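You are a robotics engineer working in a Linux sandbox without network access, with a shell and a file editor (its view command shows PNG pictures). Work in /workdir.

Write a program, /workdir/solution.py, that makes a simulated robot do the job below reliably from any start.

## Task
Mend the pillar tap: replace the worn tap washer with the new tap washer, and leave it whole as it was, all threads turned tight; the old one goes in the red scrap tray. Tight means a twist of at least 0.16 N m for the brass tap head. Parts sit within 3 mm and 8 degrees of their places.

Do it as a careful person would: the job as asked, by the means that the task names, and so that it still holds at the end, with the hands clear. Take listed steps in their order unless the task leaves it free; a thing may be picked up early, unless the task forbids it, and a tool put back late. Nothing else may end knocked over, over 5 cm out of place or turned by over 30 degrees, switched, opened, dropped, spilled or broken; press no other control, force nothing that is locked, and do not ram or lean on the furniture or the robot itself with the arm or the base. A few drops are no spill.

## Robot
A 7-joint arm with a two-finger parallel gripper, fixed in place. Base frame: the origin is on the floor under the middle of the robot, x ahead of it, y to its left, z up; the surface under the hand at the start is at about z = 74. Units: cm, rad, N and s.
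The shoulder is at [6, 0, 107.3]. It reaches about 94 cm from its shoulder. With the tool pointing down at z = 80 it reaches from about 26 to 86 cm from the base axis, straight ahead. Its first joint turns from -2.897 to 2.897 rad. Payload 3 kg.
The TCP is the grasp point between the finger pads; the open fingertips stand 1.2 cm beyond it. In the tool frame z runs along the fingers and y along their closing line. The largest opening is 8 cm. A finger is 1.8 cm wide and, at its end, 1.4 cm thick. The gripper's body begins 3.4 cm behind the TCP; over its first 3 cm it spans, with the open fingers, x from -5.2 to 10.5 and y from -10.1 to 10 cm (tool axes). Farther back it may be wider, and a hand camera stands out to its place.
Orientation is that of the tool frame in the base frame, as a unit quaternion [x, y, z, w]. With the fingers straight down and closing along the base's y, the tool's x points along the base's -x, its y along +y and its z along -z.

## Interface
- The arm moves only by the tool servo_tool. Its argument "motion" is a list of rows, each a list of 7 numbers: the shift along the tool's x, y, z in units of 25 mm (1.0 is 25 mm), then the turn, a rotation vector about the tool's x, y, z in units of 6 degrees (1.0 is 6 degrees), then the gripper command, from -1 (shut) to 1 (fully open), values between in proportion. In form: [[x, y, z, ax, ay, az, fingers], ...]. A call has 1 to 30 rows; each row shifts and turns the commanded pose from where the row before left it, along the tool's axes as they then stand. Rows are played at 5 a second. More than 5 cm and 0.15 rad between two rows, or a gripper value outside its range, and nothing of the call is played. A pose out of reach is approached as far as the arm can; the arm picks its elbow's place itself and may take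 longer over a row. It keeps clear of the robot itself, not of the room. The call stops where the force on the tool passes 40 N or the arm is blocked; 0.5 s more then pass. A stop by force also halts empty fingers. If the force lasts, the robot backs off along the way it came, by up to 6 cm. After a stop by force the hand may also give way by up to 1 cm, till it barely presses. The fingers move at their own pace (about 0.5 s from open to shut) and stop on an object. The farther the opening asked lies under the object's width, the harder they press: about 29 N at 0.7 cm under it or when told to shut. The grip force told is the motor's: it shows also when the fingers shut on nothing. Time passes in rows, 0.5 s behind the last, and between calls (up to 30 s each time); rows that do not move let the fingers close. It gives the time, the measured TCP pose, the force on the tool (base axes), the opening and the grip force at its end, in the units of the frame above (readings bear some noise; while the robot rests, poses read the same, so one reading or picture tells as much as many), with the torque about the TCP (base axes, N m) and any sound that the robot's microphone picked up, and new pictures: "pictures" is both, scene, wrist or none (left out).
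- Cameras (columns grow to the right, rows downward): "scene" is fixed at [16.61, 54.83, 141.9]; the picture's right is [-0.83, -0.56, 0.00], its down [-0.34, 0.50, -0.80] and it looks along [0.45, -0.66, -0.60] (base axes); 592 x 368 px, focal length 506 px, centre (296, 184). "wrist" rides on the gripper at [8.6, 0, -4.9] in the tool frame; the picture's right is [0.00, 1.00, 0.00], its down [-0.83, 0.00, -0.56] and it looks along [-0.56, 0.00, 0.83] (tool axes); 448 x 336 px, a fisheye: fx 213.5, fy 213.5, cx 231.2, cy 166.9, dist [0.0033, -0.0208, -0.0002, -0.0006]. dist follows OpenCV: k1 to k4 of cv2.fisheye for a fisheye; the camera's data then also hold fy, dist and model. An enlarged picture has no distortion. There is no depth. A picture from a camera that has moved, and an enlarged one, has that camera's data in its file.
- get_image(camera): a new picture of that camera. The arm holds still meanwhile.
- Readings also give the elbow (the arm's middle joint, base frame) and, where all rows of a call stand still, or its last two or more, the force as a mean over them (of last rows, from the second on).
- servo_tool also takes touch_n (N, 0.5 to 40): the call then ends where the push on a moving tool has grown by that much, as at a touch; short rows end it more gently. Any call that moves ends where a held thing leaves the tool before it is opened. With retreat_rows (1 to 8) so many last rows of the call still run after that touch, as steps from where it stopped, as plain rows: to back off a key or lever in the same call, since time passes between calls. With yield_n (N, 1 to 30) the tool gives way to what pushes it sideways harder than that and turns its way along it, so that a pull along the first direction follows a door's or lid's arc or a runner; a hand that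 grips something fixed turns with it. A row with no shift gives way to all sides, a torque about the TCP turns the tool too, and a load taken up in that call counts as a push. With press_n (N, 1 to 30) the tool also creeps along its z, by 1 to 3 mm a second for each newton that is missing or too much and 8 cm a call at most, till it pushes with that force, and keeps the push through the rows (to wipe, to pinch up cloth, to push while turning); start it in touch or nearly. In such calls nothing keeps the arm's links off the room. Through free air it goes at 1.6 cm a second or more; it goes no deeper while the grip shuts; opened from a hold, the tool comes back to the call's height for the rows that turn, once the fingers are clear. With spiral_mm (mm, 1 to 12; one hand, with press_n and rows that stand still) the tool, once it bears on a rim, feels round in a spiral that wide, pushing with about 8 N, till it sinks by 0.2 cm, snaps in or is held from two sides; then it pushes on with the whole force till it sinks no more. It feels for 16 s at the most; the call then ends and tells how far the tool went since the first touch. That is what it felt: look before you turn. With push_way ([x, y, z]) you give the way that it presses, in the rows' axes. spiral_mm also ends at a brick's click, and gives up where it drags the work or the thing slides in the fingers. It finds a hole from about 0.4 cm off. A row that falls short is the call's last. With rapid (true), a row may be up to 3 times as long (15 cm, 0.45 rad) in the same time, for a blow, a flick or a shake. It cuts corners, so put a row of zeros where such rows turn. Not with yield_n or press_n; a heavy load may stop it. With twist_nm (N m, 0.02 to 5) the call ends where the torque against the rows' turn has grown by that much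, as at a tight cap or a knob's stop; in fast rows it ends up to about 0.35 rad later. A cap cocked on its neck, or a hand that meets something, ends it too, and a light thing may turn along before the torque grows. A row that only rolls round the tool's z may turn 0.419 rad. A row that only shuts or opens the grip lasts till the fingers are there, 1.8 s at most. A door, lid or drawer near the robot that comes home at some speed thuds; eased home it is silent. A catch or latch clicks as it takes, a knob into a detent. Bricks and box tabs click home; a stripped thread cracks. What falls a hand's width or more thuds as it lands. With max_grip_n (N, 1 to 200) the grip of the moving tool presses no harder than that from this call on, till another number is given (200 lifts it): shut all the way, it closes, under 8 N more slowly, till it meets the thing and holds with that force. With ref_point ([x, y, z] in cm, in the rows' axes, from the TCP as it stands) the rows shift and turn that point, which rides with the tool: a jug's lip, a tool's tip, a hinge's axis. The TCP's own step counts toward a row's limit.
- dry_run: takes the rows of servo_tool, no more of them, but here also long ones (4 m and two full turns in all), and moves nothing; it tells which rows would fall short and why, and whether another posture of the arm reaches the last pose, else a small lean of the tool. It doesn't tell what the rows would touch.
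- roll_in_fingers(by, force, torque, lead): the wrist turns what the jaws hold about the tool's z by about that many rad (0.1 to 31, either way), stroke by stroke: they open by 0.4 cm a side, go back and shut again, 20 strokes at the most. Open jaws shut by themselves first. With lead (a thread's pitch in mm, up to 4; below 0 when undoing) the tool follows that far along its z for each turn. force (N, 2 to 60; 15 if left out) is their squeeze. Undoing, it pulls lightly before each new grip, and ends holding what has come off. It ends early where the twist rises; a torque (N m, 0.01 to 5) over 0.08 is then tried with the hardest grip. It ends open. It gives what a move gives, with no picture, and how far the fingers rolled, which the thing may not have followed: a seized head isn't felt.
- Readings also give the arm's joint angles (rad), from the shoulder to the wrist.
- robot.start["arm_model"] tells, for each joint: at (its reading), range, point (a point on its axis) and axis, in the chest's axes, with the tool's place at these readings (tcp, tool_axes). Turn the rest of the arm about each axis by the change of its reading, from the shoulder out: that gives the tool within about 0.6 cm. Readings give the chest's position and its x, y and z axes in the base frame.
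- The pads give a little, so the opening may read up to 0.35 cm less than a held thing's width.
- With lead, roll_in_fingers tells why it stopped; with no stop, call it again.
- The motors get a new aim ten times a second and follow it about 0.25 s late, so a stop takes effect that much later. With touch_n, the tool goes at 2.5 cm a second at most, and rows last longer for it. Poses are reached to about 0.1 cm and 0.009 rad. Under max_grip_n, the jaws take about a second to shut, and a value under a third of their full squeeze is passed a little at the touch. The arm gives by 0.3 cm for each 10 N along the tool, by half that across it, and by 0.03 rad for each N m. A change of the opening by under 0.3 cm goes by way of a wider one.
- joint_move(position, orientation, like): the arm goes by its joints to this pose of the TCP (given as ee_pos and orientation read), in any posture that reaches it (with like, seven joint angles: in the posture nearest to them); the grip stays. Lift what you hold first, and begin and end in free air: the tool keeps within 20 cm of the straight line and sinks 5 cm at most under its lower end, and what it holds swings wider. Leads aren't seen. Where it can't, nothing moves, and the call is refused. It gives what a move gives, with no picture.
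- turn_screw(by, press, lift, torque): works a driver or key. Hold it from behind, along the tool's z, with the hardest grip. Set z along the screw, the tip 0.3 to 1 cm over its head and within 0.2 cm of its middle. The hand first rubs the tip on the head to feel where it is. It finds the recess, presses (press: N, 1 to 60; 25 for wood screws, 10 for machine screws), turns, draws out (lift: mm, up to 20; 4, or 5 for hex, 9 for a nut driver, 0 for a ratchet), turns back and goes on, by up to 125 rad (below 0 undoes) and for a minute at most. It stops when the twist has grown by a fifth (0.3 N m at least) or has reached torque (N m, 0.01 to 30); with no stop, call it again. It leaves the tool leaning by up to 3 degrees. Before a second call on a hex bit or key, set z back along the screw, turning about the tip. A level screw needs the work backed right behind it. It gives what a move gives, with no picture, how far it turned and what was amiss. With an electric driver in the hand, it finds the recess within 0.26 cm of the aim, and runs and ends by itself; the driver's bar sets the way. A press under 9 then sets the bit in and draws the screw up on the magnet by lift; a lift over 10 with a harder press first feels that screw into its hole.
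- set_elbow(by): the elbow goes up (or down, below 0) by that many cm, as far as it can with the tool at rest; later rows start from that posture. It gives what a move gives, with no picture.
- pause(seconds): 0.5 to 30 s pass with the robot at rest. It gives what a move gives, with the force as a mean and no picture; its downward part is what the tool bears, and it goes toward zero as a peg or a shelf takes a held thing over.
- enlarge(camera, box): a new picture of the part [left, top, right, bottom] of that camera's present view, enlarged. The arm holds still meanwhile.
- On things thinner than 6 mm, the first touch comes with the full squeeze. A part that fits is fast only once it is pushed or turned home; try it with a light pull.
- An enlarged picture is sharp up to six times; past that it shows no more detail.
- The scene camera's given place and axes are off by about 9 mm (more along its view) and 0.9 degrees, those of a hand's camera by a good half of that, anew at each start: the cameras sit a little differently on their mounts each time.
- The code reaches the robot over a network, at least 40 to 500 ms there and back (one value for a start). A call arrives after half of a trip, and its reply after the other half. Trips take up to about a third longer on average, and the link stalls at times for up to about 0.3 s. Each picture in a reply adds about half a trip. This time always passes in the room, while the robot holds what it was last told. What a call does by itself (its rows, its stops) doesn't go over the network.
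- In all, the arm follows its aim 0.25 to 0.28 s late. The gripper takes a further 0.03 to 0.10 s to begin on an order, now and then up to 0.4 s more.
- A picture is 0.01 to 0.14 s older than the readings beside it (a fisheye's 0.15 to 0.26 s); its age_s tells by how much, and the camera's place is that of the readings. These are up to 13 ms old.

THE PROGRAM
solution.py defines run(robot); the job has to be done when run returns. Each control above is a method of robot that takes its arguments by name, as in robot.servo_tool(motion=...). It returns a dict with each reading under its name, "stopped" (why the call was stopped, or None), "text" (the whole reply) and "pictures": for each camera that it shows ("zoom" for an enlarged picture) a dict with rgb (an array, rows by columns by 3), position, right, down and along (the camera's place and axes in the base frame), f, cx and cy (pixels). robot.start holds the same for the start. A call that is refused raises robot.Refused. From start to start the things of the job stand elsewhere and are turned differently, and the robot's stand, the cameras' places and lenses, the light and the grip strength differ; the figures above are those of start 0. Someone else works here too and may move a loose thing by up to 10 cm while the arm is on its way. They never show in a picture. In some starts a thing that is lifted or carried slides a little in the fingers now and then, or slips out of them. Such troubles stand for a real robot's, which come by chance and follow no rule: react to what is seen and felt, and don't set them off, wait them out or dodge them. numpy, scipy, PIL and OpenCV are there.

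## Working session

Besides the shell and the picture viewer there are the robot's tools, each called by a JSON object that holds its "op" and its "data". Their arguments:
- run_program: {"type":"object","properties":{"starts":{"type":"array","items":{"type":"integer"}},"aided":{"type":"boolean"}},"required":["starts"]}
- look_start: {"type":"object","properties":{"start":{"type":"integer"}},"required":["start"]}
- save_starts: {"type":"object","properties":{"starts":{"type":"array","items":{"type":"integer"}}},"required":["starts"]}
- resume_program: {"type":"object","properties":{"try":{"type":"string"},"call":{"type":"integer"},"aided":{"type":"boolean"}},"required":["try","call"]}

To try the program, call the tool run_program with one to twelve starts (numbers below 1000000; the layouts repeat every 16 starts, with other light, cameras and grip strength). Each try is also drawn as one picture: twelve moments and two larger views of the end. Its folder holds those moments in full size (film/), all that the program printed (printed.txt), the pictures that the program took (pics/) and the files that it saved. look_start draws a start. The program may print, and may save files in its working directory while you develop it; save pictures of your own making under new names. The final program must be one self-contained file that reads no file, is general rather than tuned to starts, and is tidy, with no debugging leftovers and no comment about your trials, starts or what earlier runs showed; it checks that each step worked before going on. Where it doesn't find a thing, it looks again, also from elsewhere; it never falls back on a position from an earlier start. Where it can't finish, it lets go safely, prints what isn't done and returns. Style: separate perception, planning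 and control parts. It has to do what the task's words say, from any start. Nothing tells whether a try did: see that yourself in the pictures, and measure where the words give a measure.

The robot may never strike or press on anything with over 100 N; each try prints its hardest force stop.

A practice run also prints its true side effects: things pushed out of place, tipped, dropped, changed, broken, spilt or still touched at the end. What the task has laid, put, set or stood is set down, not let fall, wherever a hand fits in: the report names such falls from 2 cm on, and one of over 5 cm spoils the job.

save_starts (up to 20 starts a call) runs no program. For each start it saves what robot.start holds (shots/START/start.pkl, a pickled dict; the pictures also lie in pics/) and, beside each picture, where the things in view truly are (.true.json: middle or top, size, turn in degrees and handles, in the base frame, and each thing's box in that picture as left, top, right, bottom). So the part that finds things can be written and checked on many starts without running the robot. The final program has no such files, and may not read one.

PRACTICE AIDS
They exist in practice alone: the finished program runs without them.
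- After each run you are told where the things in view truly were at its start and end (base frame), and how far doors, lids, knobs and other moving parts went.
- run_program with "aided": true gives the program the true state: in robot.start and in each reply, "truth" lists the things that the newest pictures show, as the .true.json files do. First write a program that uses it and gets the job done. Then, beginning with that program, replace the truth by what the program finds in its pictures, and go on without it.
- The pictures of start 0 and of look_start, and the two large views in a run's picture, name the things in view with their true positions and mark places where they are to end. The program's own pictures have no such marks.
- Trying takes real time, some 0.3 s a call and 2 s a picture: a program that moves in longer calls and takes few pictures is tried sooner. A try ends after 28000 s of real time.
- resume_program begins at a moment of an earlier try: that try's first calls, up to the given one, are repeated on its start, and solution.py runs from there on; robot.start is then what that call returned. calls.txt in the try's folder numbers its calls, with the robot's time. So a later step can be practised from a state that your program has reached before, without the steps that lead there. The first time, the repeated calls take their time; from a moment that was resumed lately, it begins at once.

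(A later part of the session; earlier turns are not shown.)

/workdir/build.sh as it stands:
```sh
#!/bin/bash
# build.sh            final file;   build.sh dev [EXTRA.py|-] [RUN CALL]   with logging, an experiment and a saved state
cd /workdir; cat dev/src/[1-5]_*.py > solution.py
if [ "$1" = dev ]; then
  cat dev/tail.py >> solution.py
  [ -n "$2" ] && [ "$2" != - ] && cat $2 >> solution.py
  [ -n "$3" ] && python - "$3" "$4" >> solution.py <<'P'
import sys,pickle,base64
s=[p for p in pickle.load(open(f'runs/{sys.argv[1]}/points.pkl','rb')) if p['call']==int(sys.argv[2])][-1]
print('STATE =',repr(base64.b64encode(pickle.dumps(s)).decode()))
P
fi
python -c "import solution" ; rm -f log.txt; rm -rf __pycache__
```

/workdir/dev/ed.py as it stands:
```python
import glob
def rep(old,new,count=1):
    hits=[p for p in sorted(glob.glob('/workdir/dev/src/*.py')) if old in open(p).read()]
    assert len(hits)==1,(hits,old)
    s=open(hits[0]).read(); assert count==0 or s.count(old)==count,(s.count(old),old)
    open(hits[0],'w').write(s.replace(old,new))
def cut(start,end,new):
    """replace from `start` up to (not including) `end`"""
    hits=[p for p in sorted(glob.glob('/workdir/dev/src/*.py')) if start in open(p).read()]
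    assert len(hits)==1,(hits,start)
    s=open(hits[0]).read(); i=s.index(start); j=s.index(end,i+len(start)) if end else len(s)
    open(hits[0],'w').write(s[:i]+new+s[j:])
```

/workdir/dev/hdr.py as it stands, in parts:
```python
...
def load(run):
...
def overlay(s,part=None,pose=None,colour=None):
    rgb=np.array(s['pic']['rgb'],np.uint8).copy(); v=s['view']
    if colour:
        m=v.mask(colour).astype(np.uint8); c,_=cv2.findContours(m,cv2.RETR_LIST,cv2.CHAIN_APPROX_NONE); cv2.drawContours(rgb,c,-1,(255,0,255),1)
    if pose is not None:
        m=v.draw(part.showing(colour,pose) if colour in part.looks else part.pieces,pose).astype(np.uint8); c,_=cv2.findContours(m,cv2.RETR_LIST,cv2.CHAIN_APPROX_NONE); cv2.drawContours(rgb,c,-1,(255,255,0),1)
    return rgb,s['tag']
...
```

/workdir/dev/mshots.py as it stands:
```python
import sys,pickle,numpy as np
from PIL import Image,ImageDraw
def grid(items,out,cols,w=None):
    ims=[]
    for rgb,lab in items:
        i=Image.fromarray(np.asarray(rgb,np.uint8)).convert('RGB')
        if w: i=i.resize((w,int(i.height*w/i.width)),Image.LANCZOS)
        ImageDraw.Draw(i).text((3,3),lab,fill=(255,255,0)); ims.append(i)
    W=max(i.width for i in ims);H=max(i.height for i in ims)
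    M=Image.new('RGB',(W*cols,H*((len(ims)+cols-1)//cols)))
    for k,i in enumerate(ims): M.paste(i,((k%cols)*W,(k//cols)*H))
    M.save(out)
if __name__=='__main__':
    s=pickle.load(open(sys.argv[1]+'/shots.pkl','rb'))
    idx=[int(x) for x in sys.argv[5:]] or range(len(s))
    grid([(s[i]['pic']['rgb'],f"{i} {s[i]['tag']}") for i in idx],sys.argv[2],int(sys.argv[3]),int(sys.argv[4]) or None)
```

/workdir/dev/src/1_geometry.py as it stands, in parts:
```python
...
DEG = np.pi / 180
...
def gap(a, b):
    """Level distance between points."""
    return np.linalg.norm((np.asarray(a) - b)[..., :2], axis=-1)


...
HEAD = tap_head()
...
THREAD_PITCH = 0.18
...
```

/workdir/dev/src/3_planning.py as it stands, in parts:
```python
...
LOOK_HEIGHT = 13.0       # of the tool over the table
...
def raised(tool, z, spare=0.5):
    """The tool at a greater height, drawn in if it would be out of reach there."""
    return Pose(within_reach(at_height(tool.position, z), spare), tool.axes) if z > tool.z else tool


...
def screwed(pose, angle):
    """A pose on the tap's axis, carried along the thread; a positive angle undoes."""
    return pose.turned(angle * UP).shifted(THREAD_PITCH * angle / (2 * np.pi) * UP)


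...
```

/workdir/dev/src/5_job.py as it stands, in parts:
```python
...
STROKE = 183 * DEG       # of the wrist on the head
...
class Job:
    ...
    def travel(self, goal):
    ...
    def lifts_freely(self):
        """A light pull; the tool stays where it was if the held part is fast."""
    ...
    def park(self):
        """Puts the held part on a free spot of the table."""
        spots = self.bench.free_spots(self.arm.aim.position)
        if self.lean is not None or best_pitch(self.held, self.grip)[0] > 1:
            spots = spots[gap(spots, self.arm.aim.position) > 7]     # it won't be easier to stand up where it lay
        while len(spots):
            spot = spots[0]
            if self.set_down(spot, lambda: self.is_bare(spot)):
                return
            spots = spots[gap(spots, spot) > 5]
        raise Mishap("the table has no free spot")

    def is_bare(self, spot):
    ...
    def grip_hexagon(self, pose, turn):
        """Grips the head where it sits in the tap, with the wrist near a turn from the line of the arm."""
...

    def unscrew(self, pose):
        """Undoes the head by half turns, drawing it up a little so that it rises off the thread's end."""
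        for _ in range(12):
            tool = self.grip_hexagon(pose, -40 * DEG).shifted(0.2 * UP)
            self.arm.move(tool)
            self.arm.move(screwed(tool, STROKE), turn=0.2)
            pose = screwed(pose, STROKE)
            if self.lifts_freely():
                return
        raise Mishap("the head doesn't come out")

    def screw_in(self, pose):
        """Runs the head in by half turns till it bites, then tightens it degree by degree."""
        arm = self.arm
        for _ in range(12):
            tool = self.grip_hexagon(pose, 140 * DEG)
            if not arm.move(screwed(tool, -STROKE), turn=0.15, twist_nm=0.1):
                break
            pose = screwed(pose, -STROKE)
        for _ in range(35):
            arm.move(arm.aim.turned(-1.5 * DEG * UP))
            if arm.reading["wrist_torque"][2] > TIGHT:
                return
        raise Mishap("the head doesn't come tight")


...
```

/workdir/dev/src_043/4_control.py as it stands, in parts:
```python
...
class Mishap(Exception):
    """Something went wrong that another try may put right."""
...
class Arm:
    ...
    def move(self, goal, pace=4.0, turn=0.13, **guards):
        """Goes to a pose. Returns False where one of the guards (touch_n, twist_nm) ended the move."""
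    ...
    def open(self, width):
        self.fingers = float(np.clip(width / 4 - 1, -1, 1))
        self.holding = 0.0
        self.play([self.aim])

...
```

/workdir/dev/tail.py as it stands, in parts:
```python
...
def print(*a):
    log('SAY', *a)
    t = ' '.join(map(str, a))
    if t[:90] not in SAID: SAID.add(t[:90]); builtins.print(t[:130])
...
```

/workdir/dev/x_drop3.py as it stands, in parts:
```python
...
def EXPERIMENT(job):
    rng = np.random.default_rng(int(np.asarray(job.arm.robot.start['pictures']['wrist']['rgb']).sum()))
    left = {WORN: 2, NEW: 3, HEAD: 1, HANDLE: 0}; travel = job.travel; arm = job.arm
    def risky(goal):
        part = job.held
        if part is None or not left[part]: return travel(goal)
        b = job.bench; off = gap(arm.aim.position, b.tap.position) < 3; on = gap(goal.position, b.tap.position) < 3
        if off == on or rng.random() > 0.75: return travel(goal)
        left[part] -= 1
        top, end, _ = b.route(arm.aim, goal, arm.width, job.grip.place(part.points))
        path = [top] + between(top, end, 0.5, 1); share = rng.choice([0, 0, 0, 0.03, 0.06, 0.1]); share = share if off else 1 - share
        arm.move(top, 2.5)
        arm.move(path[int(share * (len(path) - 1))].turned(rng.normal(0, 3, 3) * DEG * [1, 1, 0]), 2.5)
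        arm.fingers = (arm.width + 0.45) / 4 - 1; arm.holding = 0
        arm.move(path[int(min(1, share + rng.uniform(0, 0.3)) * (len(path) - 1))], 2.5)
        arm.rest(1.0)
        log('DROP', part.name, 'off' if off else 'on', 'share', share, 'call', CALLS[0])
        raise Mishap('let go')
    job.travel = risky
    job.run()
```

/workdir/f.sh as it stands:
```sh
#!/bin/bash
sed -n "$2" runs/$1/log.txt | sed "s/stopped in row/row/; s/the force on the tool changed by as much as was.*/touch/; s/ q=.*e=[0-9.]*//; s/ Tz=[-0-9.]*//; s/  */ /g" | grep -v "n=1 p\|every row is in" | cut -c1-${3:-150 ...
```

View /workdir/tmp/o.png

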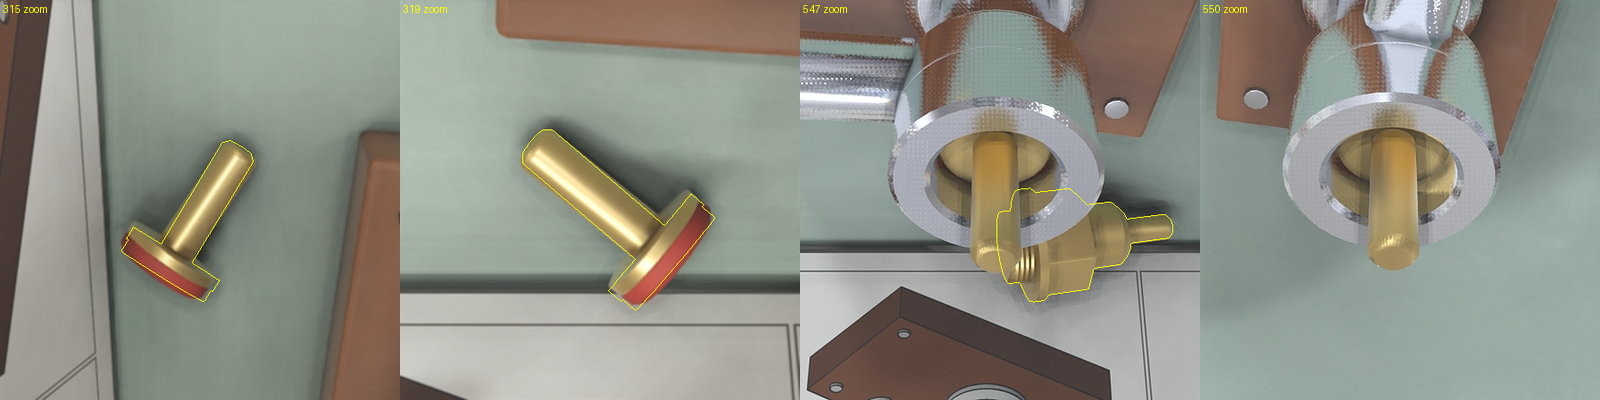

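```bash
cd /workdir && cat > tmp/e5.py <<'E'
import sys; sys.path.insert(0,'dev')
from ed import *
cut('    def unscrew(self, pose):','    def screw_in','''    def unscrew(self, pose):
        """Undoes the head by half turns, till a light pull lifts it. Near the thread's end, it pulls more often."""
        for _ in range(12):
            tool = self.grip_hexagon(pose, -40 * DEG)
            near_end = pose.z - self.homes[HEAD].z > 2.2 * THREAD_PITCH
            for angle in np.linspace(0, STROKE, 7) if near_end else [STROKE]:
                self.arm.move(screwed(tool, angle), turn=0.2)
                if self.lifts_freely():
                    return
            pose = screwed(pose, STROKE)
        raise Mishap("the head doesn't come out")

''')
rep('''            spots = spots[gap(spots, spot) > 5]
        raise Mishap("the table has no free spot")''','''            spots = spots[gap(spots, spot) > 5]
        self.travel(raised(self.arm.aim, self.bench.table + LOOK_HEIGHT + 5, spare=8))    # the arm is freer there
        raise Mishap("no free spot is in reach")''')
E
python tmp/e5.py; sed 's/left = {WORN: 2, NEW: 3, HEAD: 1, HANDLE: 0}/left = {WORN: 0, NEW: 0, HEAD: 3, HANDLE: 0}/; s/rng.choice(\[0, 0, 0, 0.03, 0.06, 0.1\])/0/; s/rng.normal(0, 3, 3)/rng.normal(0, 0.5, 3)/; s/rng.uniform(0, 0.3)/0/; s/rng.random() > 0.75/False/' dev/x_drop3.py > dev/x_drop4.py; cat dev/x_drop4.py; bash build.sh dev dev/x_drop4.py && awk 'length>120{print FILENAME": "FNR}' dev/src/*.py
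```

```text
MAXCALLS = 2200
def EXPERIMENT(job):
    rng = np.random.default_rng(int(np.asarray(job.arm.robot.start['pictures']['wrist']['rgb']).sum()))
    left = {WORN: 0, NEW: 0, HEAD: 3, HANDLE: 0}; travel = job.travel; arm = job.arm
    def risky(goal):
        part = job.held
        if part is None or not left[part]: return travel(goal)
        b = job.bench; off = gap(arm.aim.position, b.tap.position) < 3; on = gap(goal.position, b.tap.position) < 3
        if off == on or False: return travel(goal)
        left[part] -= 1
        top, end, _ = b.route(arm.aim, goal, arm.width, job.grip.place(part.points))
        path = [top] + between(top, end, 0.5, 1); share = 0; share = share if off else 1 - share
        arm.move(top, 2.5)
        arm.move(path[int(share * (len(path) - 1))].turned(rng.normal(0, 0.5, 3) * DEG * [1, 1, 0]), 2.5)
        arm.fingers = (arm.width + 0.45) / 4 - 1; arm.holding = 0
        arm.move(path[int(min(1, share + 0) * (len(path) - 1))], 2.5)
        arm.rest(1.0)
        log('DROP', part.name, 'off' if off else 'on', 'share', share, 'call', CALLS[0])
        raise Mishap('let go')
    job.travel = risky
    job.run()
```

{"op": "run_program", "data": {"starts": [0,3,7,8,10,11], "aided": true}}

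```text
start 0: the program ran to its end; ended at 1015 s after 785 calls; force stops 0; side effects: none; picture: runs/045_start0/film.png
truly, at the start (base frame, cm): new tap washer middle [49.8, 14.9, 75.7], turned 68.0 degrees; brass tap head middle [66.8, 9.0, 85.1], turned -90.0 degrees; cross handle middle [66.8, 9.0, 88.2], turned -90.0 degrees; scrap tray top [53.3, 2.9, 74.4], turned -118.0 degrees; red scrap tray middle [53.3, 2.9, 74.9], turned -118.0 degrees; red seal middle [56.8, -25.5, 74.6], turned -90.0 degrees; trap body middle [68.2, -24.5, 77.6], turned 0.0 degrees
truly, at the end (base frame, cm): new tap washer middle [49.8, 14.9, 75.7], turned 68.0 degrees; brass tap head middle [66.8, 9.0, 85.7], turned -73.0 degrees; cross handle middle [58.8, 25.0, 75.0], turned -97.0 degrees; scrap tray top [53.3, 2.9, 74.4], turned -118.0 degrees; tap leaflet middle [88.3, 1.8, 87.3], turned -78.0 degrees; red scrap tray middle [53.3, 2.9, 74.9], turned -118.0 degrees; trap body middle [68.2, -24.5, 77.6], turned 0.0 degrees
While trying to take the head out: let go
While trying to take the head out: the part slid in the fingers
While trying to take the head out: the fingers didn't shut on the tap head
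Not done: take the head out; put the worn washer in the scrap tray; put the new washer in; screw the head in tight; push the handl

start 3: the program ran to its end; ended at 437 s after 274 calls; force stops 0; side effects: spare tap handle on the floor; picture: runs/045_start3/film.png
truly, at the start (base frame, cm): new tap washer middle [45.3, 54.3, 75.7], turned 79.0 degrees; brass tap head middle [58.5, 57.1, 85.1], turned -45.0 degrees; cross handle middle [58.5, 57.1, 88.2], turned -45.0 degrees; scrap tray top [53.7, 37.7, 74.4], turned -59.0 degrees; red scrap tray middle [53.7, 37.7, 74.9], turned -59.0 degrees
truly, at the end (base frame, cm): new tap washer middle [45.3, 54.3, 75.7], turned 79.0 degrees; brass tap head middle [58.5, 57.1, 85.1], turned -45.0 degrees; scrap tray top [53.7, 37.7, 74.4], turned -59.0 degrees; trap body middle [83.3, 34.5, 77.6], turned 45.0 degrees; black sealing ring middle [83.3, 19.7, 75.2], turned -45.0 degrees; red seal middle [75.9, 25.7, 74.6], turned -45.0 degrees; seal rest middle [83.3, 19.7, 74.5], turned -45.0 degrees; trap bottom middle [90.4, 26.7, 76.6], turned -45.0 degrees; red scrap tray middle [53.7, 37.7, 74.9], turned -59.0 degrees
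While trying to take the handle off: the part slipped out of the fingers
While trying to take the handle off: the handle isn't in sight
Not done: take the handle off; take the head out; put the worn washer in the scrap tray; put the new washer in; screw the head in

start 7: the program ran to its end; ended at 1306 s after 834 calls; force stops 0; side effects: none; picture: runs/045_start7/film.png
truly, at the start (base frame, cm): new tap washer middle [53.0, 17.7, 75.7], turned -16.0 degrees; brass tap head middle [66.8, 9.0, 85.1], turned -90.0 degrees; cross handle middle [66.8, 9.0, 88.2], turned -90.0 degrees; scrap tray top [49.8, 1.2, 74.4], turned -117.0 degrees; red scrap tray middle [49.8, 1.2, 74.9], turned -117.0 degrees
truly, at the end (base frame, cm): brass tap head middle [66.8, 9.0, 85.1], turned -92.0 degrees; cross handle middle [66.8, 9.0, 88.2], turned -91.0 degrees; worn tap washer middle [49.7, 1.2, 76.1], turned -114.0 degrees; scrap tray top [49.9, 1.2, 74.4], turned -117.0 degrees; red scrap tray middle [49.9, 1.2, 74.9], turned -117.0 degrees; red seal middle [56.8, -25.5, 74.6], turned -90.0 degrees; trap body middle [68.2, -24.5, 77.6], turned 0.0 degrees; tap leaflet middle [85.3, 12.4, 87.3], turned -86.0 degrees
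While trying to take the head out: let go
While trying to take the head out: the part slid in the fingers
While trying to take the head out: the fingers didn't shut on the tap head
While trying to put the new washer in: the new washer has moved
The tap is mended.

start 8: the program ran to its end; ended at 979 s after 728 calls; force stops 0; side effects: none; picture: runs/045_start8/film.png
truly, at the start (base frame, cm): new tap washer middle [41.3, 54.6, 75.7], turned 171.0 degrees; brass tap head middle [51.5, 50.1, 85.1], turned -45.0 degrees; cross handle middle [51.5, 50.1, 88.2], turned -45.0 degrees; scrap tray top [49.2, 35.3, 74.4], turned -40.0 degrees; red scrap tray middle [49.2, 35.3, 74.9], turned -40.0 degrees; red seal middle [68.8, 18.6, 74.6], turned -45.0 degrees
truly, at the end (base frame, cm): brass tap head middle [51.5, 50.1, 85.1], turned 12.0 degrees; cross handle middle [51.5, 50.1, 88.2], turned 46.0 degrees; worn tap washer middle [49.1, 35.3, 76.1], turned -76.0 degrees; scrap tray top [49.2, 35.3, 74.4], turned -40.0 degrees; red scrap tray middle [49.2, 35.3, 74.9], turned -40.0 degrees; tap leaflet middle [64.1, 60.4, 87.3], turned -50.0 degrees; trap body middle [76.2, 27.4, 77.6], turned 45.0 degrees; red seal middle [68.8, 18.6, 74.6], turned -45.0 degrees
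While trying to take the head out: let go
While trying to take the head out: the part slid in the fingers
While trying to push the handle on: the part slipped out of the fingers
The tap is mended.

start 10: the program ran to its end; ended at 916 s after 530 calls; force stops 0; side effects: none; picture: runs/045_start10/film.png
truly, at the start (base frame, cm): new tap washer middle [34.7, 62.3, 75.7], turned -127.0 degrees; brass tap head middle [51.5, 57.1, 85.1], turned -45.0 degrees; cross handle middle [51.5, 57.1, 88.2], turned -45.0 degrees; scrap tray top [54.0, 39.6, 74.4], turned -64.0 degrees
truly, at the end (base frame, cm): brass tap head middle [51.5, 57.1, 85.1], turned 15.0 degrees; cross handle middle [51.5, 57.1, 88.2], turned -45.0 degrees; worn tap washer middle [53.8, 39.7, 76.1], turned -79.0 degrees; scrap tray top [54.1, 39.7, 74.4], turned -64.0 degrees; red scrap tray middle [54.1, 39.7, 74.9], turned -64.0 degrees; trap body middle [76.2, 34.5, 77.6], turned 45.0 degrees; red seal middle [68.8, 25.7, 74.6], turned -45.0 degrees; black sealing ring middle [76.2, 19.7, 75.2], turned -45.0 degrees; seal rest middle [76.2, 19.7, 74.5], turned -45.0 degrees; tap leaflet middle [64.6, 73.1, 87.3], turned -51.0 degrees; trap bottom middle [83.3, 26.7, 76.6], turned -45.0 degrees
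While trying to take the head out: let go
While trying to screw the head in tight: let go
The tap is mended.

start 11: the program ran to its end; ended at 946 s after 622 calls; force stops 0; side effects: none; picture: runs/045_start11/film.png
truly, at the start (base frame, cm): new tap washer middle [25.8, 68.1, 75.7], turned 27.0 degrees; brass tap head middle [47.9, 60.7, 85.1], turned -45.0 degrees; cross handle middle [47.9, 60.7, 88.2], turned -45.0 degrees; scrap tray top [54.4, 40.1, 74.4], turned -54.0 degrees
truly, at the end (base frame, cm): brass tap head middle [47.9, 60.7, 85.1], turned 13.0 degrees; cross handle middle [47.9, 60.7, 88.2], turned -44.0 degrees; worn tap washer middle [54.3, 40.3, 76.1], turned -53.0 degrees; scrap tray top [54.4, 40.2, 74.4], turned -54.0 degrees; red scrap tray middle [54.4, 40.2, 74.9], turned -54.0 degrees; trap body middle [72.6, 38.0, 77.6], turned 45.0 degrees; red seal middle [65.3, 29.2, 74.6], turned -45.0 degrees; black sealing ring middle [72.7, 23.2, 75.2], turned -45.0 degrees; seal rest middle [72.7, 23.2, 74.5], turned -45.0 degrees; trap bottom middle [79.8, 30.3, 76.6], turned -45.0 degrees
While trying to take the head out: let go
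While trying to take the head out: the part slid in the fingers
While trying to take the head out: the part slipped out of the fingers
While trying to push the handle on: the part slipped out of the fingers
The tap is mended.
```

```bash
cd /workdir; for s in 0 7 8 11; do echo == $s; grep -n "SAY\|DROP\|GRAB\|PINCH" runs/045_start$s/log.txt | sed 's/While trying to//' | cut -c1-110 | head -14; done; echo; n=$(grep -n "SAY" runs/045_start3/log.txt | head -1 | cut -d: -f1); ./f.sh 045_start3 $((n-10)),$((n+3))p 170
```

```text
== 0
166:DROP tap head off share 0 call 190
167:SAY  take the head out: let go
204:SAY  take the head out: the part slid in the fingers
229:SAY  take the head out: the fingers didn't shut on the tap head
253:SAY  take the head out: the part slid in the fingers
275:SAY  take the head out: the fingers didn't shut on the tap head
296:SAY  take the head out: the part slid in the fingers
322:SAY  take the head out: the part slid in the fingers
345:SAY  take the head out: the part slid in the fingers
368:SAY  take the head out: the fingers didn't shut on the tap head
386:SAY  take the head out: the part slid in the fingers
407:SAY  take the head out: the fingers didn't shut on the tap head
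423:SAY  take the head out: the fingers didn't shut on the tap head
441:SAY  take the head out: the fingers didn't shut on the tap head
== 7
160:DROP tap head off share 0 call 184
161:SAY  take the head out: let go
187:SAY  take the head out: the part slid in the fingers
214:SAY  take the head out: the part slid in the fingers
240:SAY  take the head out: the part slid in the fingers
266:SAY  take the head out: the part slid in the fingers
295:DROP tap head off share 0 call 325
296:SAY  take the head out: let go
319:SAY  take the head out: the part slid in the fingers
344:SAY  take the head out: the part slid in the fingers
368:SAY  take the head out: the part slid in the fingers
393:SAY  take the head out: the fingers didn't shut on the tap head
417:SAY  take the head out: the part slid in the fingers
427:DROP tap head off share 0 call 462
== 8
157:DROP tap head off share 0 call 181
158:SAY  take the head out: let go
180:SAY  take the head out: the part slid in the fingers
205:SAY  take the head out: the part slid in the fingers
230:SAY  take the head out: the part slid in the fingers
260:DROP tap head off share 0 call 289
261:SAY  take the head out: let go
282:SAY  take the head out: the part slid in the fingers
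311:DROP tap head off share 0 call 343
312:SAY  take the head out: let go
332:SAY  take the head out: the part slid in the fingers
538:SAY  push the handle on: the part slipped out of the fingers
547:PINCH handle at [ 1.76 -1.74  0.16] angles [ 72.61 -25.    -0.  ] then [ 0.95 77.5 ]
591:SAY  push the handle on: the part slipped out of the fingers
== 11
162:DROP tap head off share 0 call 186
163:SAY  take the head out: let go
195:DROP tap head off share 0 call 221
196:SAY  take the head out: let go
218:SAY  take the head out: the part slid in the fingers
243:SAY  take the head out: the part slid in the fingers
246:SAY  take the head out: the part slid in the fingers
249:SAY  take the head out: the part slid in the fingers
252:SAY  take the head out: the part slid in the fingers
255:SAY  take the head out: the part slipped out of the fingers
287:DROP tap head off share 0 call 310
288:SAY  take the head out: let go
311:SAY  take the head out: the part slid in the fingers
509:SAY  push the handle on: the part slipped out of the fingers

 74 n=6 {'touch_n': 5} p=[58.66 57.22 88.7 ] a=[90.2 -0. 0.2] F=[-0.5, -0.3, 1.0] w=4.39 g=0.1 
 77 n=3 {'max_grip_n': 22} p=[58.55 57.15 88.82] a=[90. 0. -0.3] F=[2.7, 0.9, 2.0] w=3.04 g=21.4 
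 78 n=6 p=[58.41 57.12 90.33] a=[89.9 -0. -0.3] F=[-0.1, -0.1, -0.8] w=3.03 g=21.5 heard: pop
 79 n=2 p=[58.35 57.14 91.8 ] a=[90. 0. -0.3] F=[-0.1, -0.3, -0.7] w=3.03 g=21.4 
 81 n=11 p=[46.34 50.45 91.98] a=[76.5 -0.3 -0.5] F=[-1.0, -0.2, 1.8] w=0.03 g=0.2 row 8: the held thing left the tool; the commanded pose is heard: thud, thud
SAY While trying to take the handle off: the part slipped out of the fingers
STEP take the handle off POINT call=81 t=87.4
 82 n=8 p=[44.59 49.75 91.89] a=[17.2 -0. 0.2] F=[0.6, 0.5, -0.5] w=0.03 g=0.1 heard: thud, thud
 83 n=2 p=[44.44 49.82 86.92] a=[17.4 0.1 0.2] F=[0.1, 0.1, 0.9] w=0.03 g=0.0 
```

```bash
cd /workdir && g(){ sed -n "$2" runs/$1/log.txt | sed "s/stopped in row/row/; s/the force on the tool changed by as much as was.*/touch/; s/ q=.*e=[0-9.]*//; s/  */ /g" | grep -v "every row is in" | cut -c1-165; }; g 045_start0 120,232p | grep -v "n=1[0-9] p=.*w=[78]\.\|still"; echo; g 045_start11 236,258p
```

```text
 144 n=1 p=[66.74 8.97 85.47] a=[-53.6 0.2 -0.2] F=[0.1, -1.1, 0.1] Tz=-0.01 w=4.35 g=0.0 
 145 n=1 p=[66.82 9. 85.51] a=[-53.6 0.2 0.3] F=[-0.1, 0.1, -0.4] Tz=0.0 w=4.35 g=0.0 
 146 n=3 {'max_grip_n': 60} p=[66.83 8.98 85.54] a=[-53.7 -0.1 0.3] F=[2.5, -2.1, 0.7] Tz=0.02 w=2.99 g=28.6 
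 147 n=16 p=[66.78 9.06 85.64] a=[129.7 -0.1 0. ] F=[4.4, -1.0, 0.3] Tz=0.03 w=2.99 g=29.1 
 148 n=5 {'touch_n': 4.5} p=[66.78 9.06 85.64] a=[129.8 -0.1 0. ] F=[0.4, -0.8, 0.5] Tz=0.0 w=2.99 g=29.0 row 4: touch
 149 n=1 p=[66.78 9.06 85.64] a=[128.9 0.1 -0. ] F=[2.1, -2.5, 2.4] Tz=0.06 w=2.99 g=29.0 
 150 n=1 p=[66.71 9.15 85.55] a=[128.9 0.1 -0. ] F=[-0.2, -0.4, 0.5] Tz=0.01 w=4.35 g=0.1 
 151 n=8 p=[66.59 9.03 85.6 ] a=[-51.7 -0.1 0.4] F=[0.2, 0.3, -0.8] Tz=0.03 w=4.35 g=0.1 
 152 n=1 p=[66.58 9.07 85.58] a=[-51. -0. 0.3] F=[0.2, 0.3, 0.7] Tz=-0.05 w=4.35 g=0.0 
 153 n=1 p=[66.71 9.02 85.57] a=[-51. -0. 0.3] F=[0.6, -1.0, 0.4] Tz=0.02 w=4.35 g=0.2 
 154 n=3 {'max_grip_n': 60} p=[66.76 9.06 85.58] a=[-50.9 0. 0.1] F=[-0.3, 0.6, -0.3] Tz=0.0 w=2.98 g=29.3 
 155 n=16 p=[66.81 9. 85.67] a=[132.2 0.1 -0. ] F=[-1.0, -3.6, -3.2] Tz=0.04 w=2.98 g=28.8 
 156 n=5 {'touch_n': 4.5} p=[66.81 9. 85.67] a=[132.2 0.1 -0. ] F=[2.5, -3.2, 0.1] Tz=0.01 w=2.98 g=29.0 row 3: touch
 157 n=1 p=[66.81 9. 85.67] a=[132.2 0.1 -0. ] F=[0.4, -4.7, -0.2] Tz=0.0 w=2.98 g=29.1 
 158 n=1 p=[66.81 9. 85.68] a=[132.2 0.1 -0. ] F=[1.0, 0.8, -0.2] Tz=0.02 w=4.39 g=0.0 
 159 n=8 p=[66.8 9.08 85.67] a=[-48. 0.2 0.2] F=[0.1, 0.2, -0.4] Tz=0.03 w=4.39 g=0.0 
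 160 n=1 p=[66.79 9.13 85.68] a=[-47.4 0.2 0.2] F=[0.7, -0.5, -1.0] Tz=-0.02 w=4.39 g=0.0 
 161 n=1 p=[66.77 9.11 85.78] a=[-47.9 -0.3 0.1] F=[0.3, 1.3, 0.4] Tz=0.02 w=4.39 g=0.0 
 162 n=1 p=[66.81 9.01 85.65] a=[-47.9 -0.3 -0. ] F=[0.7, -0.3, 0.0] Tz=0.01 w=4.39 g=0.0 
 163 n=3 {'max_grip_n': 60} p=[66.79 9.03 85.65] a=[-47.9 0.2 -0.2] F=[0.5, 0.3, 0.0] Tz=-0.01 w=2.97 g=29.1 
 164 n=1 p=[66.79 9.03 85.65] a=[-47.9 0.2 -0.2] F=[0.7, 1.1, -0.2] Tz=0.01 w=2.97 g=28.7 
 165 n=5 {'touch_n': 4.5} p=[66.79 9.03 85.65] a=[-47.9 0.2 -0.2] F=[-0.1, -0.1, 0.3] Tz=-0.02 w=2.97 g=29.3 row 5: touch
 166 n=1 p=[66.79 9.03 85.65] a=[-47.4 0.1 -0.2] F=[1.6, -2.2, 0.5] Tz=-0.02 w=2.97 g=28.9 
 167 n=3 p=[66.79 9.03 85.67] a=[-17. -0. -0.2] F=[-3.3, -2.4, 1.4] Tz=0.0 w=2.97 g=28.7 
 168 n=5 {'touch_n': 4.5} p=[66.79 9.03 85.67] a=[-16.9 -0. -0.2] F=[0.3, -0.4, 0.3] Tz=0.0 w=2.97 g=28.8 row 3: touch
 169 n=1 p=[66.79 9.03 85.67] a=[-17. -0. -0.2] F=[3.4, -3.1, 0.7] Tz=0.0 w=2.97 g=29.1 
 170 n=3 p=[66.78 9.03 85.68] a=[13.2 -0.2 -0.1] F=[7.4, -0.9, -3.5] Tz=-0.02 w=2.97 g=28.3 
 171 n=5 {'touch_n': 4.5} p=[66.78 9.03 85.68] a=[13.3 -0.2 -0.1] F=[1.7, -1.9, -0.4] Tz=0.04 w=2.97 g=28.9 row 5: touch
 172 n=1 p=[66.79 9.03 85.68] a=[13.3 -0.1 -0. ] F=[3.6, -3.0, -0.8] Tz=0.03 w=2.97 g=29.0 
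 173 n=3 p=[66.79 9.03 85.7 ] a=[43.8 -0.1 -0. ] F=[2.4, -1.8, -1.3] Tz=0.02 w=2.97 g=28.8 
 174 n=5 {'touch_n': 4.5} p=[66.79 9.03 85.7 ] a=[43.8 -0.1 -0. ] F=[2.4, -2.5, -1.0] Tz=0.01 w=2.97 g=29.0 row 2: touch
 175 n=1 p=[66.78 9.03 85.7 ] a=[43.8 -0.1 -0. ] F=[6.9, -1.9, 0.6] Tz=0.01 w=2.97 g=29.6 
 176 n=3 p=[66.81 9.03 85.71] a=[74.6 -0.2 0. ] F=[1.5, -2.4, -0.4] Tz=0.02 w=2.97 g=28.9 
 177 n=5 {'touch_n': 4.5} p=[66.81 9.03 85.71] a=[74.6 -0.2 0. ] F=[2.6, -2.7, -0.5] Tz=0.03 w=2.97 g=28.9 row 3: touch
 178 n=1 p=[66.81 9.03 85.71] a=[74. 0. 0.] F=[3.8, -6.0, 0.1] Tz=-0.03 w=2.97 g=29.1 
 179 n=3 p=[66.8 9.03 85.73] a=[104.5 0. 0. ] F=[4.3, -6.5, -1.1] Tz=0.02 w=2.97 g=29.1 
 180 n=5 {'touch_n': 4.5} p=[66.8 9.03 85.73] a=[104.5 0. 0. ] F=[2.6, -2.7, -1.5] Tz=-0.02 w=2.97 g=29.3 row 3: touch
 181 n=1 p=[66.8 9.03 85.73] a=[105. 0. 0.] F=[9.2, -3.5, -0.5] Tz=-0.04 w=2.97 g=28.8 
 182 n=3 p=[66.78 9.07 85.75] a=[135.3 0. 0.4] F=[2.5, -4.3, 0.6] Tz=0.0 w=2.97 g=29.5 
 183 n=5 {'touch_n': 4.5} p=[66.62 9.18 86.25] a=[135.3 -0.3 0.4] F=[-0.8, -0.4, -2.2] Tz=0.0 w=2.97 g=28.8 
 184 n=7 p=[66.69 9.03 88.31] a=[135.3 -0.2 0.4] F=[0.5, -0.1, -2.3] Tz=-0.01 w=2.97 g=28.7 
 185 n=2 p=[66.61 9.19 89.74] a=[135.3 -0.3 0.4] F=[-0.3, -0.6, -2.0] Tz=-0.03 w=2.97 g=28.9 
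 187 n=1 p=[66.61 9.18 89.72] a=[135.3 -0.3 0.4] F=[-1.8, -0.2, -2.4] Tz=-0.01 w=2.97 g=29.1 
 188 n=1 p=[66.62 9.19 89.77] a=[135.3 -0.7 0.3] F=[-0.9, 0.5, -1.8] Tz=-0.02 w=2.97 g=28.8 
 189 n=1 p=[66.54 9.11 89.76] a=[135.3 -0.3 0.4] F=[-0.9, 0.0, 0.5] Tz=0.0 w=3.38 g=0.0 
DROP tap head off share 0 call 190
SAY While trying to take the head out: let go
STEP take the head out POINT call=190 t=232.1
 191 n=1 p=[66.61 9.16 93.02] a=[135.3 -0.3 0.4] F=[-0.3, 0.3, -0.1] Tz=0.01 w=3.38 g=0.0 
 192 n=26 p=[65.14 10.79 92.96] a=[-52. 0.3 -0.3] F=[-0.4, -0.1, 0.7] Tz=-0.03 w=3.38 g=0.0 
 193 n=1 p=[65.16 10.77 92.97] a=[-52.2 0.3 -0.3] F=[0.2, -0.1, -0.2] Tz=0.0 w=7.97 g=0.0 
 195 n=5 p=[48.55 7.23 93.17] a=[-53.2 -0. -0.3] F=[0.8, -0.3, -0.4] Tz=0.03 w=7.97 g=0.0 
 196 n=2 p=[48.46 7.23 87.19] a=[-53.2 0.1 -0.3] F=[0.1, 0.2, 0.4] Tz=-0.04 w=7.97 g=0.1 
ESTs tap head at call 201 None match=0.00 1.1s
 202 n=1 p=[48. 4.57 88.76] a=[36.7 0.2 0.1] F=[0.3, -0.6, 1.0] Tz=-0.02 w=7.97 g=0.0 
 203 n=7 p=[72.58 -0.84 88.48] a=[30. 0.2 0.2] F=[-0.5, -0.4, 0.3] Tz=0.0 w=7.97 g=0.1 
 204 n=1 p=[72.45 -0.79 87.07] a=[30. 0.2 0.2] F=[-0.1, 0.3, 0.4] Tz=0.01 w=7.97 g=0.1 
 207 n=1 p=[72.32 -0.72 88.98] a=[30. 0.2 0.3] F=[-0.1, 0.6, -0.9] Tz=0.02 w=7.97 g=0.1 
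ESTs tap head at call 210 None match=0.00 1.1s
 211 n=1 p=[75.23 -1.39 91.6 ] a=[120.1 -0. 0.4] F=[0.2, -0.2, -1.2] Tz=-0.01 w=7.97 g=0.1 
 212 n=8 p=[66.01 7.37 91.5 ] a=[68. 0.1 -0.1] F=[0.6, -0.1, 0.5] Tz=-0.03 w=7.97 g=0.1 
ESTs tap head at call 217 [66.77 9.06 82.52] err=[-0.04 0.07 -0.08] tilt=0.5/0 dyaw=-0.9 match=0.93 6.4s
 218 n=9 p=[53.2 4.83 91.86] a=[-86.6 -0.1 0.1] F=[1.6, -0.8, -1.2] Tz=-0.02 w=7.97 g=0.1 
 219 n=2 p=[53.01 4.93 87.2 ] a=[-86.8 -0.1 -0.2] F=[-0.4, -1.0, 0.8] Tz=0.03 w=7.97 g=0.1 
 221 n=2 p=[52.95 4.92 92.47] a=[-86.8 -0.1 -0.2] F=[0.1, -0.6, -1.0] Tz=-0.01 w=7.97 g=0.1 
 222 n=6 p=[66.55 9.14 92.21] a=[-45.3 0.4 -0.5] F=[0.0, -0.2, 0.0] Tz=0.01 w=7.97 g=0.1 
 223 n=1 p=[66.53 9.17 92.18] a=[-45.7 0.3 -0.1] F=[-0.3, 0.8, -0.1] Tz=0.01 w=4.39 g=0.0 
 224 n=3 p=[66.58 9.19 90.76] a=[-45.7 0.3 -0.1] F=[0.4, -0.5, -1.0] Tz=0.07 w=4.39 g=0.0 
 225 n=1 p=[66.7 9.18 90.64] a=[-45.6 -0.1 -0.2] F=[0.1, 0.1, 0.5] Tz=-0.03 w=4.39 g=0.1 
 226 n=1 p=[66.77 9.08 90.75] a=[-45.6 -0.2 -0.2] F=[0.2, 0.8, 0.0] Tz=0.03 w=4.39 g=0.1 
 227 n=13 {'touch_n': 5} p=[66.87 9.07 85.62] a=[-45.6 -0.1 -0.2] F=[0.2, 0.4, -0.4] Tz=-0.01 w=4.39 g=0.0 
 228 n=1 p=[66.88 9.05 85.66] a=[-45.6 -0.2 -0.2] F=[-1.0, 0.9, 0.2] Tz=-0.01 w=4.39 g=0.1 
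 229 n=1 p=[66.85 9.12 85.67] a=[-46. 0.1 0.2] F=[-0.7, 0.5, -0.3] Tz=0.03 w=4.39 g=0.0 
 230 n=1 p=[66.74 8.98 85.58] a=[-46. 0.2 0.1] F=[-0.4, 0.0, -0.9] Tz=0.02 w=4.39 g=0.0 
 231 n=1 p=[66.67 9.09 85.68] a=[-46. 0.2 0.1] F=[0.1, -0.8, 0.4] Tz=0.0 w=4.39 g=0.1 
 232 n=3 {'max_grip_n': 60} p=[66.7 9.11 85.67] a=[-46. 0.1 0.2] F=[1.0, 0.3, 0.4] Tz=0.04 w=2.96 g=28.9 
 233 n=1 p=[66.7 9.11 85.68] a=[-46. 0.1 0.2] F=[-0.5, 0.3, 0.6] Tz=0.01 w=2.96 g=29.3 
 234 n=5 {'touch_n': 4.5} p=[66.7 9.11 85.68] a=[-46. 0.1 0.2] F=[0.6, -0.1, 0.5] Tz=0.0 w=2.96 g=29.1 row 3: touch
 235 n=1 p=[66.7 9.11 85.67] a=[-45.9 0. 0.1] F=[-0.2, -0.1, 0.2] Tz=0.01 w=2.96 g=29.2 
 236 n=3 p=[66.79 9.02 85.66] a=[-15.7 0.1 -0. ] F=[2.0, -0.6, -0.3] Tz=-0.31 w=3.45 g=29.1 
SAY While trying to take the head out: the part slid in the fingers
STEP take the head out POINT call=236 t=301.0
 237 n=5 {'touch_n': 4.5} p=[66.79 9.01 85.66] a=[-15.7 0.1 -0. ] F=[0.4, 0.3, -0.7] Tz=-0.02 w=3.45 g=29.4 row 3: touch
 238 n=1 p=[66.78 9.02 85.66] a=[-15.4 -0.2 -0.1] F=[2.7, -2.0, 0.6] Tz=-0.3 w=3.45 g=29.7 
 239 n=1 p=[66.68 9.08 85.64] a=[-14.9 -0.1 -0.2] F=[0.3, 0.1, -0.7] Tz=0.04 w=4.84 g=0.1 
 240 n=4 p=[66.75 9.06 91.13] a=[-14.9 -0.1 -0.2] F=[0.4, 0.4, -0.8] Tz=0.03 w=4.84 g=0.0 
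 241 n=1 p=[66.56 9.07 92.08] a=[-14.9 -0.1 -0.2] F=[-0.6, 0.2, 0.3] Tz=-0.01 w=4.84 g=0.0 
 242 n=4 p=[64.86 8.92 92.15] a=[ 8.3 -0.2 -0.2] F=[-0.4, 0.3, -0.2] Tz=-0.02 w=4.84 g=0.1 
 243 n=1 p=[64.87 8.94 92.16] a=[ 8.1 -0.2 -0.2] F=[0.2, 0.2, 0.5] Tz=-0.01 w=8.02 g=0.0 
ESTt tap head at call 248 [66.76 9.11 82.55] err=[-0.04 0.09 -0.05] tilt=0.3/0 dyaw=22.2 match=0.93 0.6s
 249 n=1 p=[67.1 7.06 92.4 ] a=[98.1 0.6 0.1] F=[0.2, -0.1, -0.1] Tz=0.02 w=8.02 g=0.0 
 251 n=1 p=[66.69 9.1 92.23] a=[-19.3 0.1 -0.2] F=[-1.1, -0.1, -1.4] Tz=-0.02 w=4.41 g=0.2 
 252 n=3 p=[66.68 9.12 90.72] a=[-19.3 0.2 -0.4] F=[0.7, 0.4, -0.3] Tz=0.01 w=4.41 g=0.1 
 253 n=1 p=[66.67 9.1 90.75] a=[-19.3 -0.2 0. ] F=[-0.2, 0.5, 0.1] Tz=0.03 w=4.41 g=0.2 
 254 n=1 p=[66.74 9.02 90.87] a=[-19.8 -0.2 0.2] F=[-0.9, 0.6, 0.1] Tz=0.0 w=4.41 g=0.1 
 255 n=1 p=[66.73 9.02 90.86] a=[-19.8 -0.2 0. ] F=[-0.2, 0.7, -0.4] Tz=0.0 w=4.41 g=0.0 
 256 n=13 {'touch_n': 5} p=[66.74 9.24 85.7 ] a=[-19.8 -0.1 0. ] F=[0.0, 0.1, -0.5] Tz=0.0 w=4.41 g=0.1 
 257 n=1 p=[66.74 9.23 85.73] a=[-19.8 -0.2 0.2] F=[0.0, -0.5, -0.1] Tz=0.03 w=4.41 g=0.0 
 258 n=1 p=[66.78 9.12 85.61] a=[-19.8 0.1 -0.4] F=[-0.7, 0.5, -0.3] Tz=0.01 w=4.41 g=0.0 
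 259 n=1 p=[66.74 9.12 85.79] a=[-19.9 0.1 -0.2] F=[-0.2, 0.1, -0.2] Tz=0.01 w=4.41 g=0.0 
 260 n=1 p=[66.81 9.14 85.64] a=[-19.8 0.3 0.3] F=[-1.1, -0.2, 0.3] Tz=0.04 w=4.41 g=0.1 
 261 n=3 {'max_grip_n': 60} p=[66.75 9.04 85.66] a=[-19.9 0.3 0.2] F=[-2.6, -1.6, 0.0] Tz=-0.02 w=3.42 g=29.5 
 262 n=1 p=[66.85 9.08 85.65] a=[-19.9 0.3 0.2] F=[-1.1, -0.2, 0.4] Tz=0.01 w=4.81 g=0.0 
SAY While trying to take the head out: the fingers didn't shut on the tap head
STEP take the head out POINT call=262 t=333.2
 263 n=2 p=[66.77 9.21 92.03] a=[-20. 0.3 0.2] F=[0.0, 0.0, -1.0] Tz=0.0 w=4.81 g=0.1 
 264 n=1 p=[64.94 9.8 92.12] a=[-22.1 0.2 0.2] F=[0.4, 0.5, 0.3] Tz=0.0 w=4.81 g=0.1 

 265 n=1 p=[47.82 60.78 85.66] a=[-6.2 -0.1 0. ] F=[0.3, -0.1, 0.0] Tz=-0.01 w=4.4 g=0.1 
 266 n=1 p=[47.89 60.66 85.76] a=[-6.8 -0.1 0.1] F=[0.7, 0.1, -0.4] Tz=-0.01 w=4.4 g=0.1 
 267 n=3 {'max_grip_n': 60} p=[47.85 60.68 85.75] a=[-7. 0.4 0.1] F=[0.2, -0.3, 0.0] Tz=-0.15 w=2.97 g=38.2 
 268 n=1 p=[47.85 60.68 85.75] a=[-7. 0.2 0.1] F=[1.0, -0.4, 0.5] Tz=-0.16 w=2.97 g=37.6 
 269 n=5 {'touch_n': 4.5} p=[47.85 60.68 85.75] a=[-7. 0.2 0.1] F=[-1.0, -0.1, 0.6] Tz=-0.2 w=2.97 g=37.9 row 4: touch
 270 n=1 p=[47.85 60.68 85.75] a=[-7. 0.2 0.1] F=[-3.1, -3.9, 0.6] Tz=-0.28 w=2.97 g=38.2 
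 271 n=3 p=[47.12 60.3 85.75] a=[23.6 1. -0.5] F=[-22.6, -19.7, 3.3] Tz=-0.31 w=3.36 g=37.9 
SAY While trying to take the head out: the part slid in the fingers
STEP take the head out POINT call=271 t=407.6
 272 n=5 {'touch_n': 4.5} p=[46.54 60.04 85.68] a=[23.8 1.5 -0.4] F=[-14.2, -12.0, 3.3] Tz=-0.09 w=2.65 g=37.5 row 4: touch
SAY While trying to take the head out: the part slid in the fingers
STEP take the head out POINT call=272 t=409.3
 273 n=5 {'touch_n': 4.5} p=[46.02 59.88 85.62] a=[23.7 2.2 -0.8] F=[-14.5, -13.2, 4.8] Tz=-0.1 w=2.0 g=38.0 row 3: touch
SAY While trying to take the head out: the part slid in the fingers
STEP take the head out POINT call=273 t=410.5
 274 n=5 {'touch_n': 4.5} p=[45.79 59.75 85.61] a=[23.6 2.4 -0.7] F=[-5.5, -5.1, 0.5] Tz=-0.08 w=1.71 g=37.7 row 4: touch
SAY While trying to take the head out: the part slid in the fingers
STEP take the head out POINT call=274 t=412.2
 275 n=5 {'touch_n': 4.5} p=[45.49 59.71 85.51] a=[23.7 2.5 -0.9] F=[-10.7, -6.4, 3.6] Tz=-0.01 w=0.0 g=29.7 row 4: touch
SAY While trying to take the head out: the part slipped out of the fingers
STEP take the head out POINT call=275 t=413.7
 276 n=1 p=[45.94 59.84 87.1 ] a=[23.8 2.3 -0.7] F=[-0.3, 0.5, 0.3] Tz=-0.02 w=0.0 g=29.1 
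 277 n=5 p=[44.04 60.04 86.99] a=[-7.2 -0.3 0.4] F=[-0.1, -0.2, -0.2] Tz=0.01 w=0.0 g=29.2 
```

```bash
cd /workdir && cat > tmp/g9.py <<'E'
exec(open('dev/hdr.py').read())
S,P=load('045_start0'); ims=[]
for s in [s for s in S if s['call']>190 and 'zoom' in s['tag']][:8]:
    K=s['K']['brass tap head']; print(s['call'],K['centre'],K['yaw'],K['tilt']); ims.append(overlay(s))
grid(ims,'tmp/o.png',4,400)
E
python tmp/g9.py
```

```text
198 [66.8, 9.0, 85.7] -75.0 0
201 [66.8, 9.0, 85.7] -75.0 0
206 [66.8, 9.0, 85.7] -75.0 0
210 [66.8, 9.0, 85.7] -75.0 0
214 [66.8, 9.0, 85.7] -75.0 0
217 [66.8, 9.0, 85.7] -75.0 0
245 [66.8, 9.0, 85.7] -72.0 0
248 [66.8, 9.0, 85.7] -72.0 0
```

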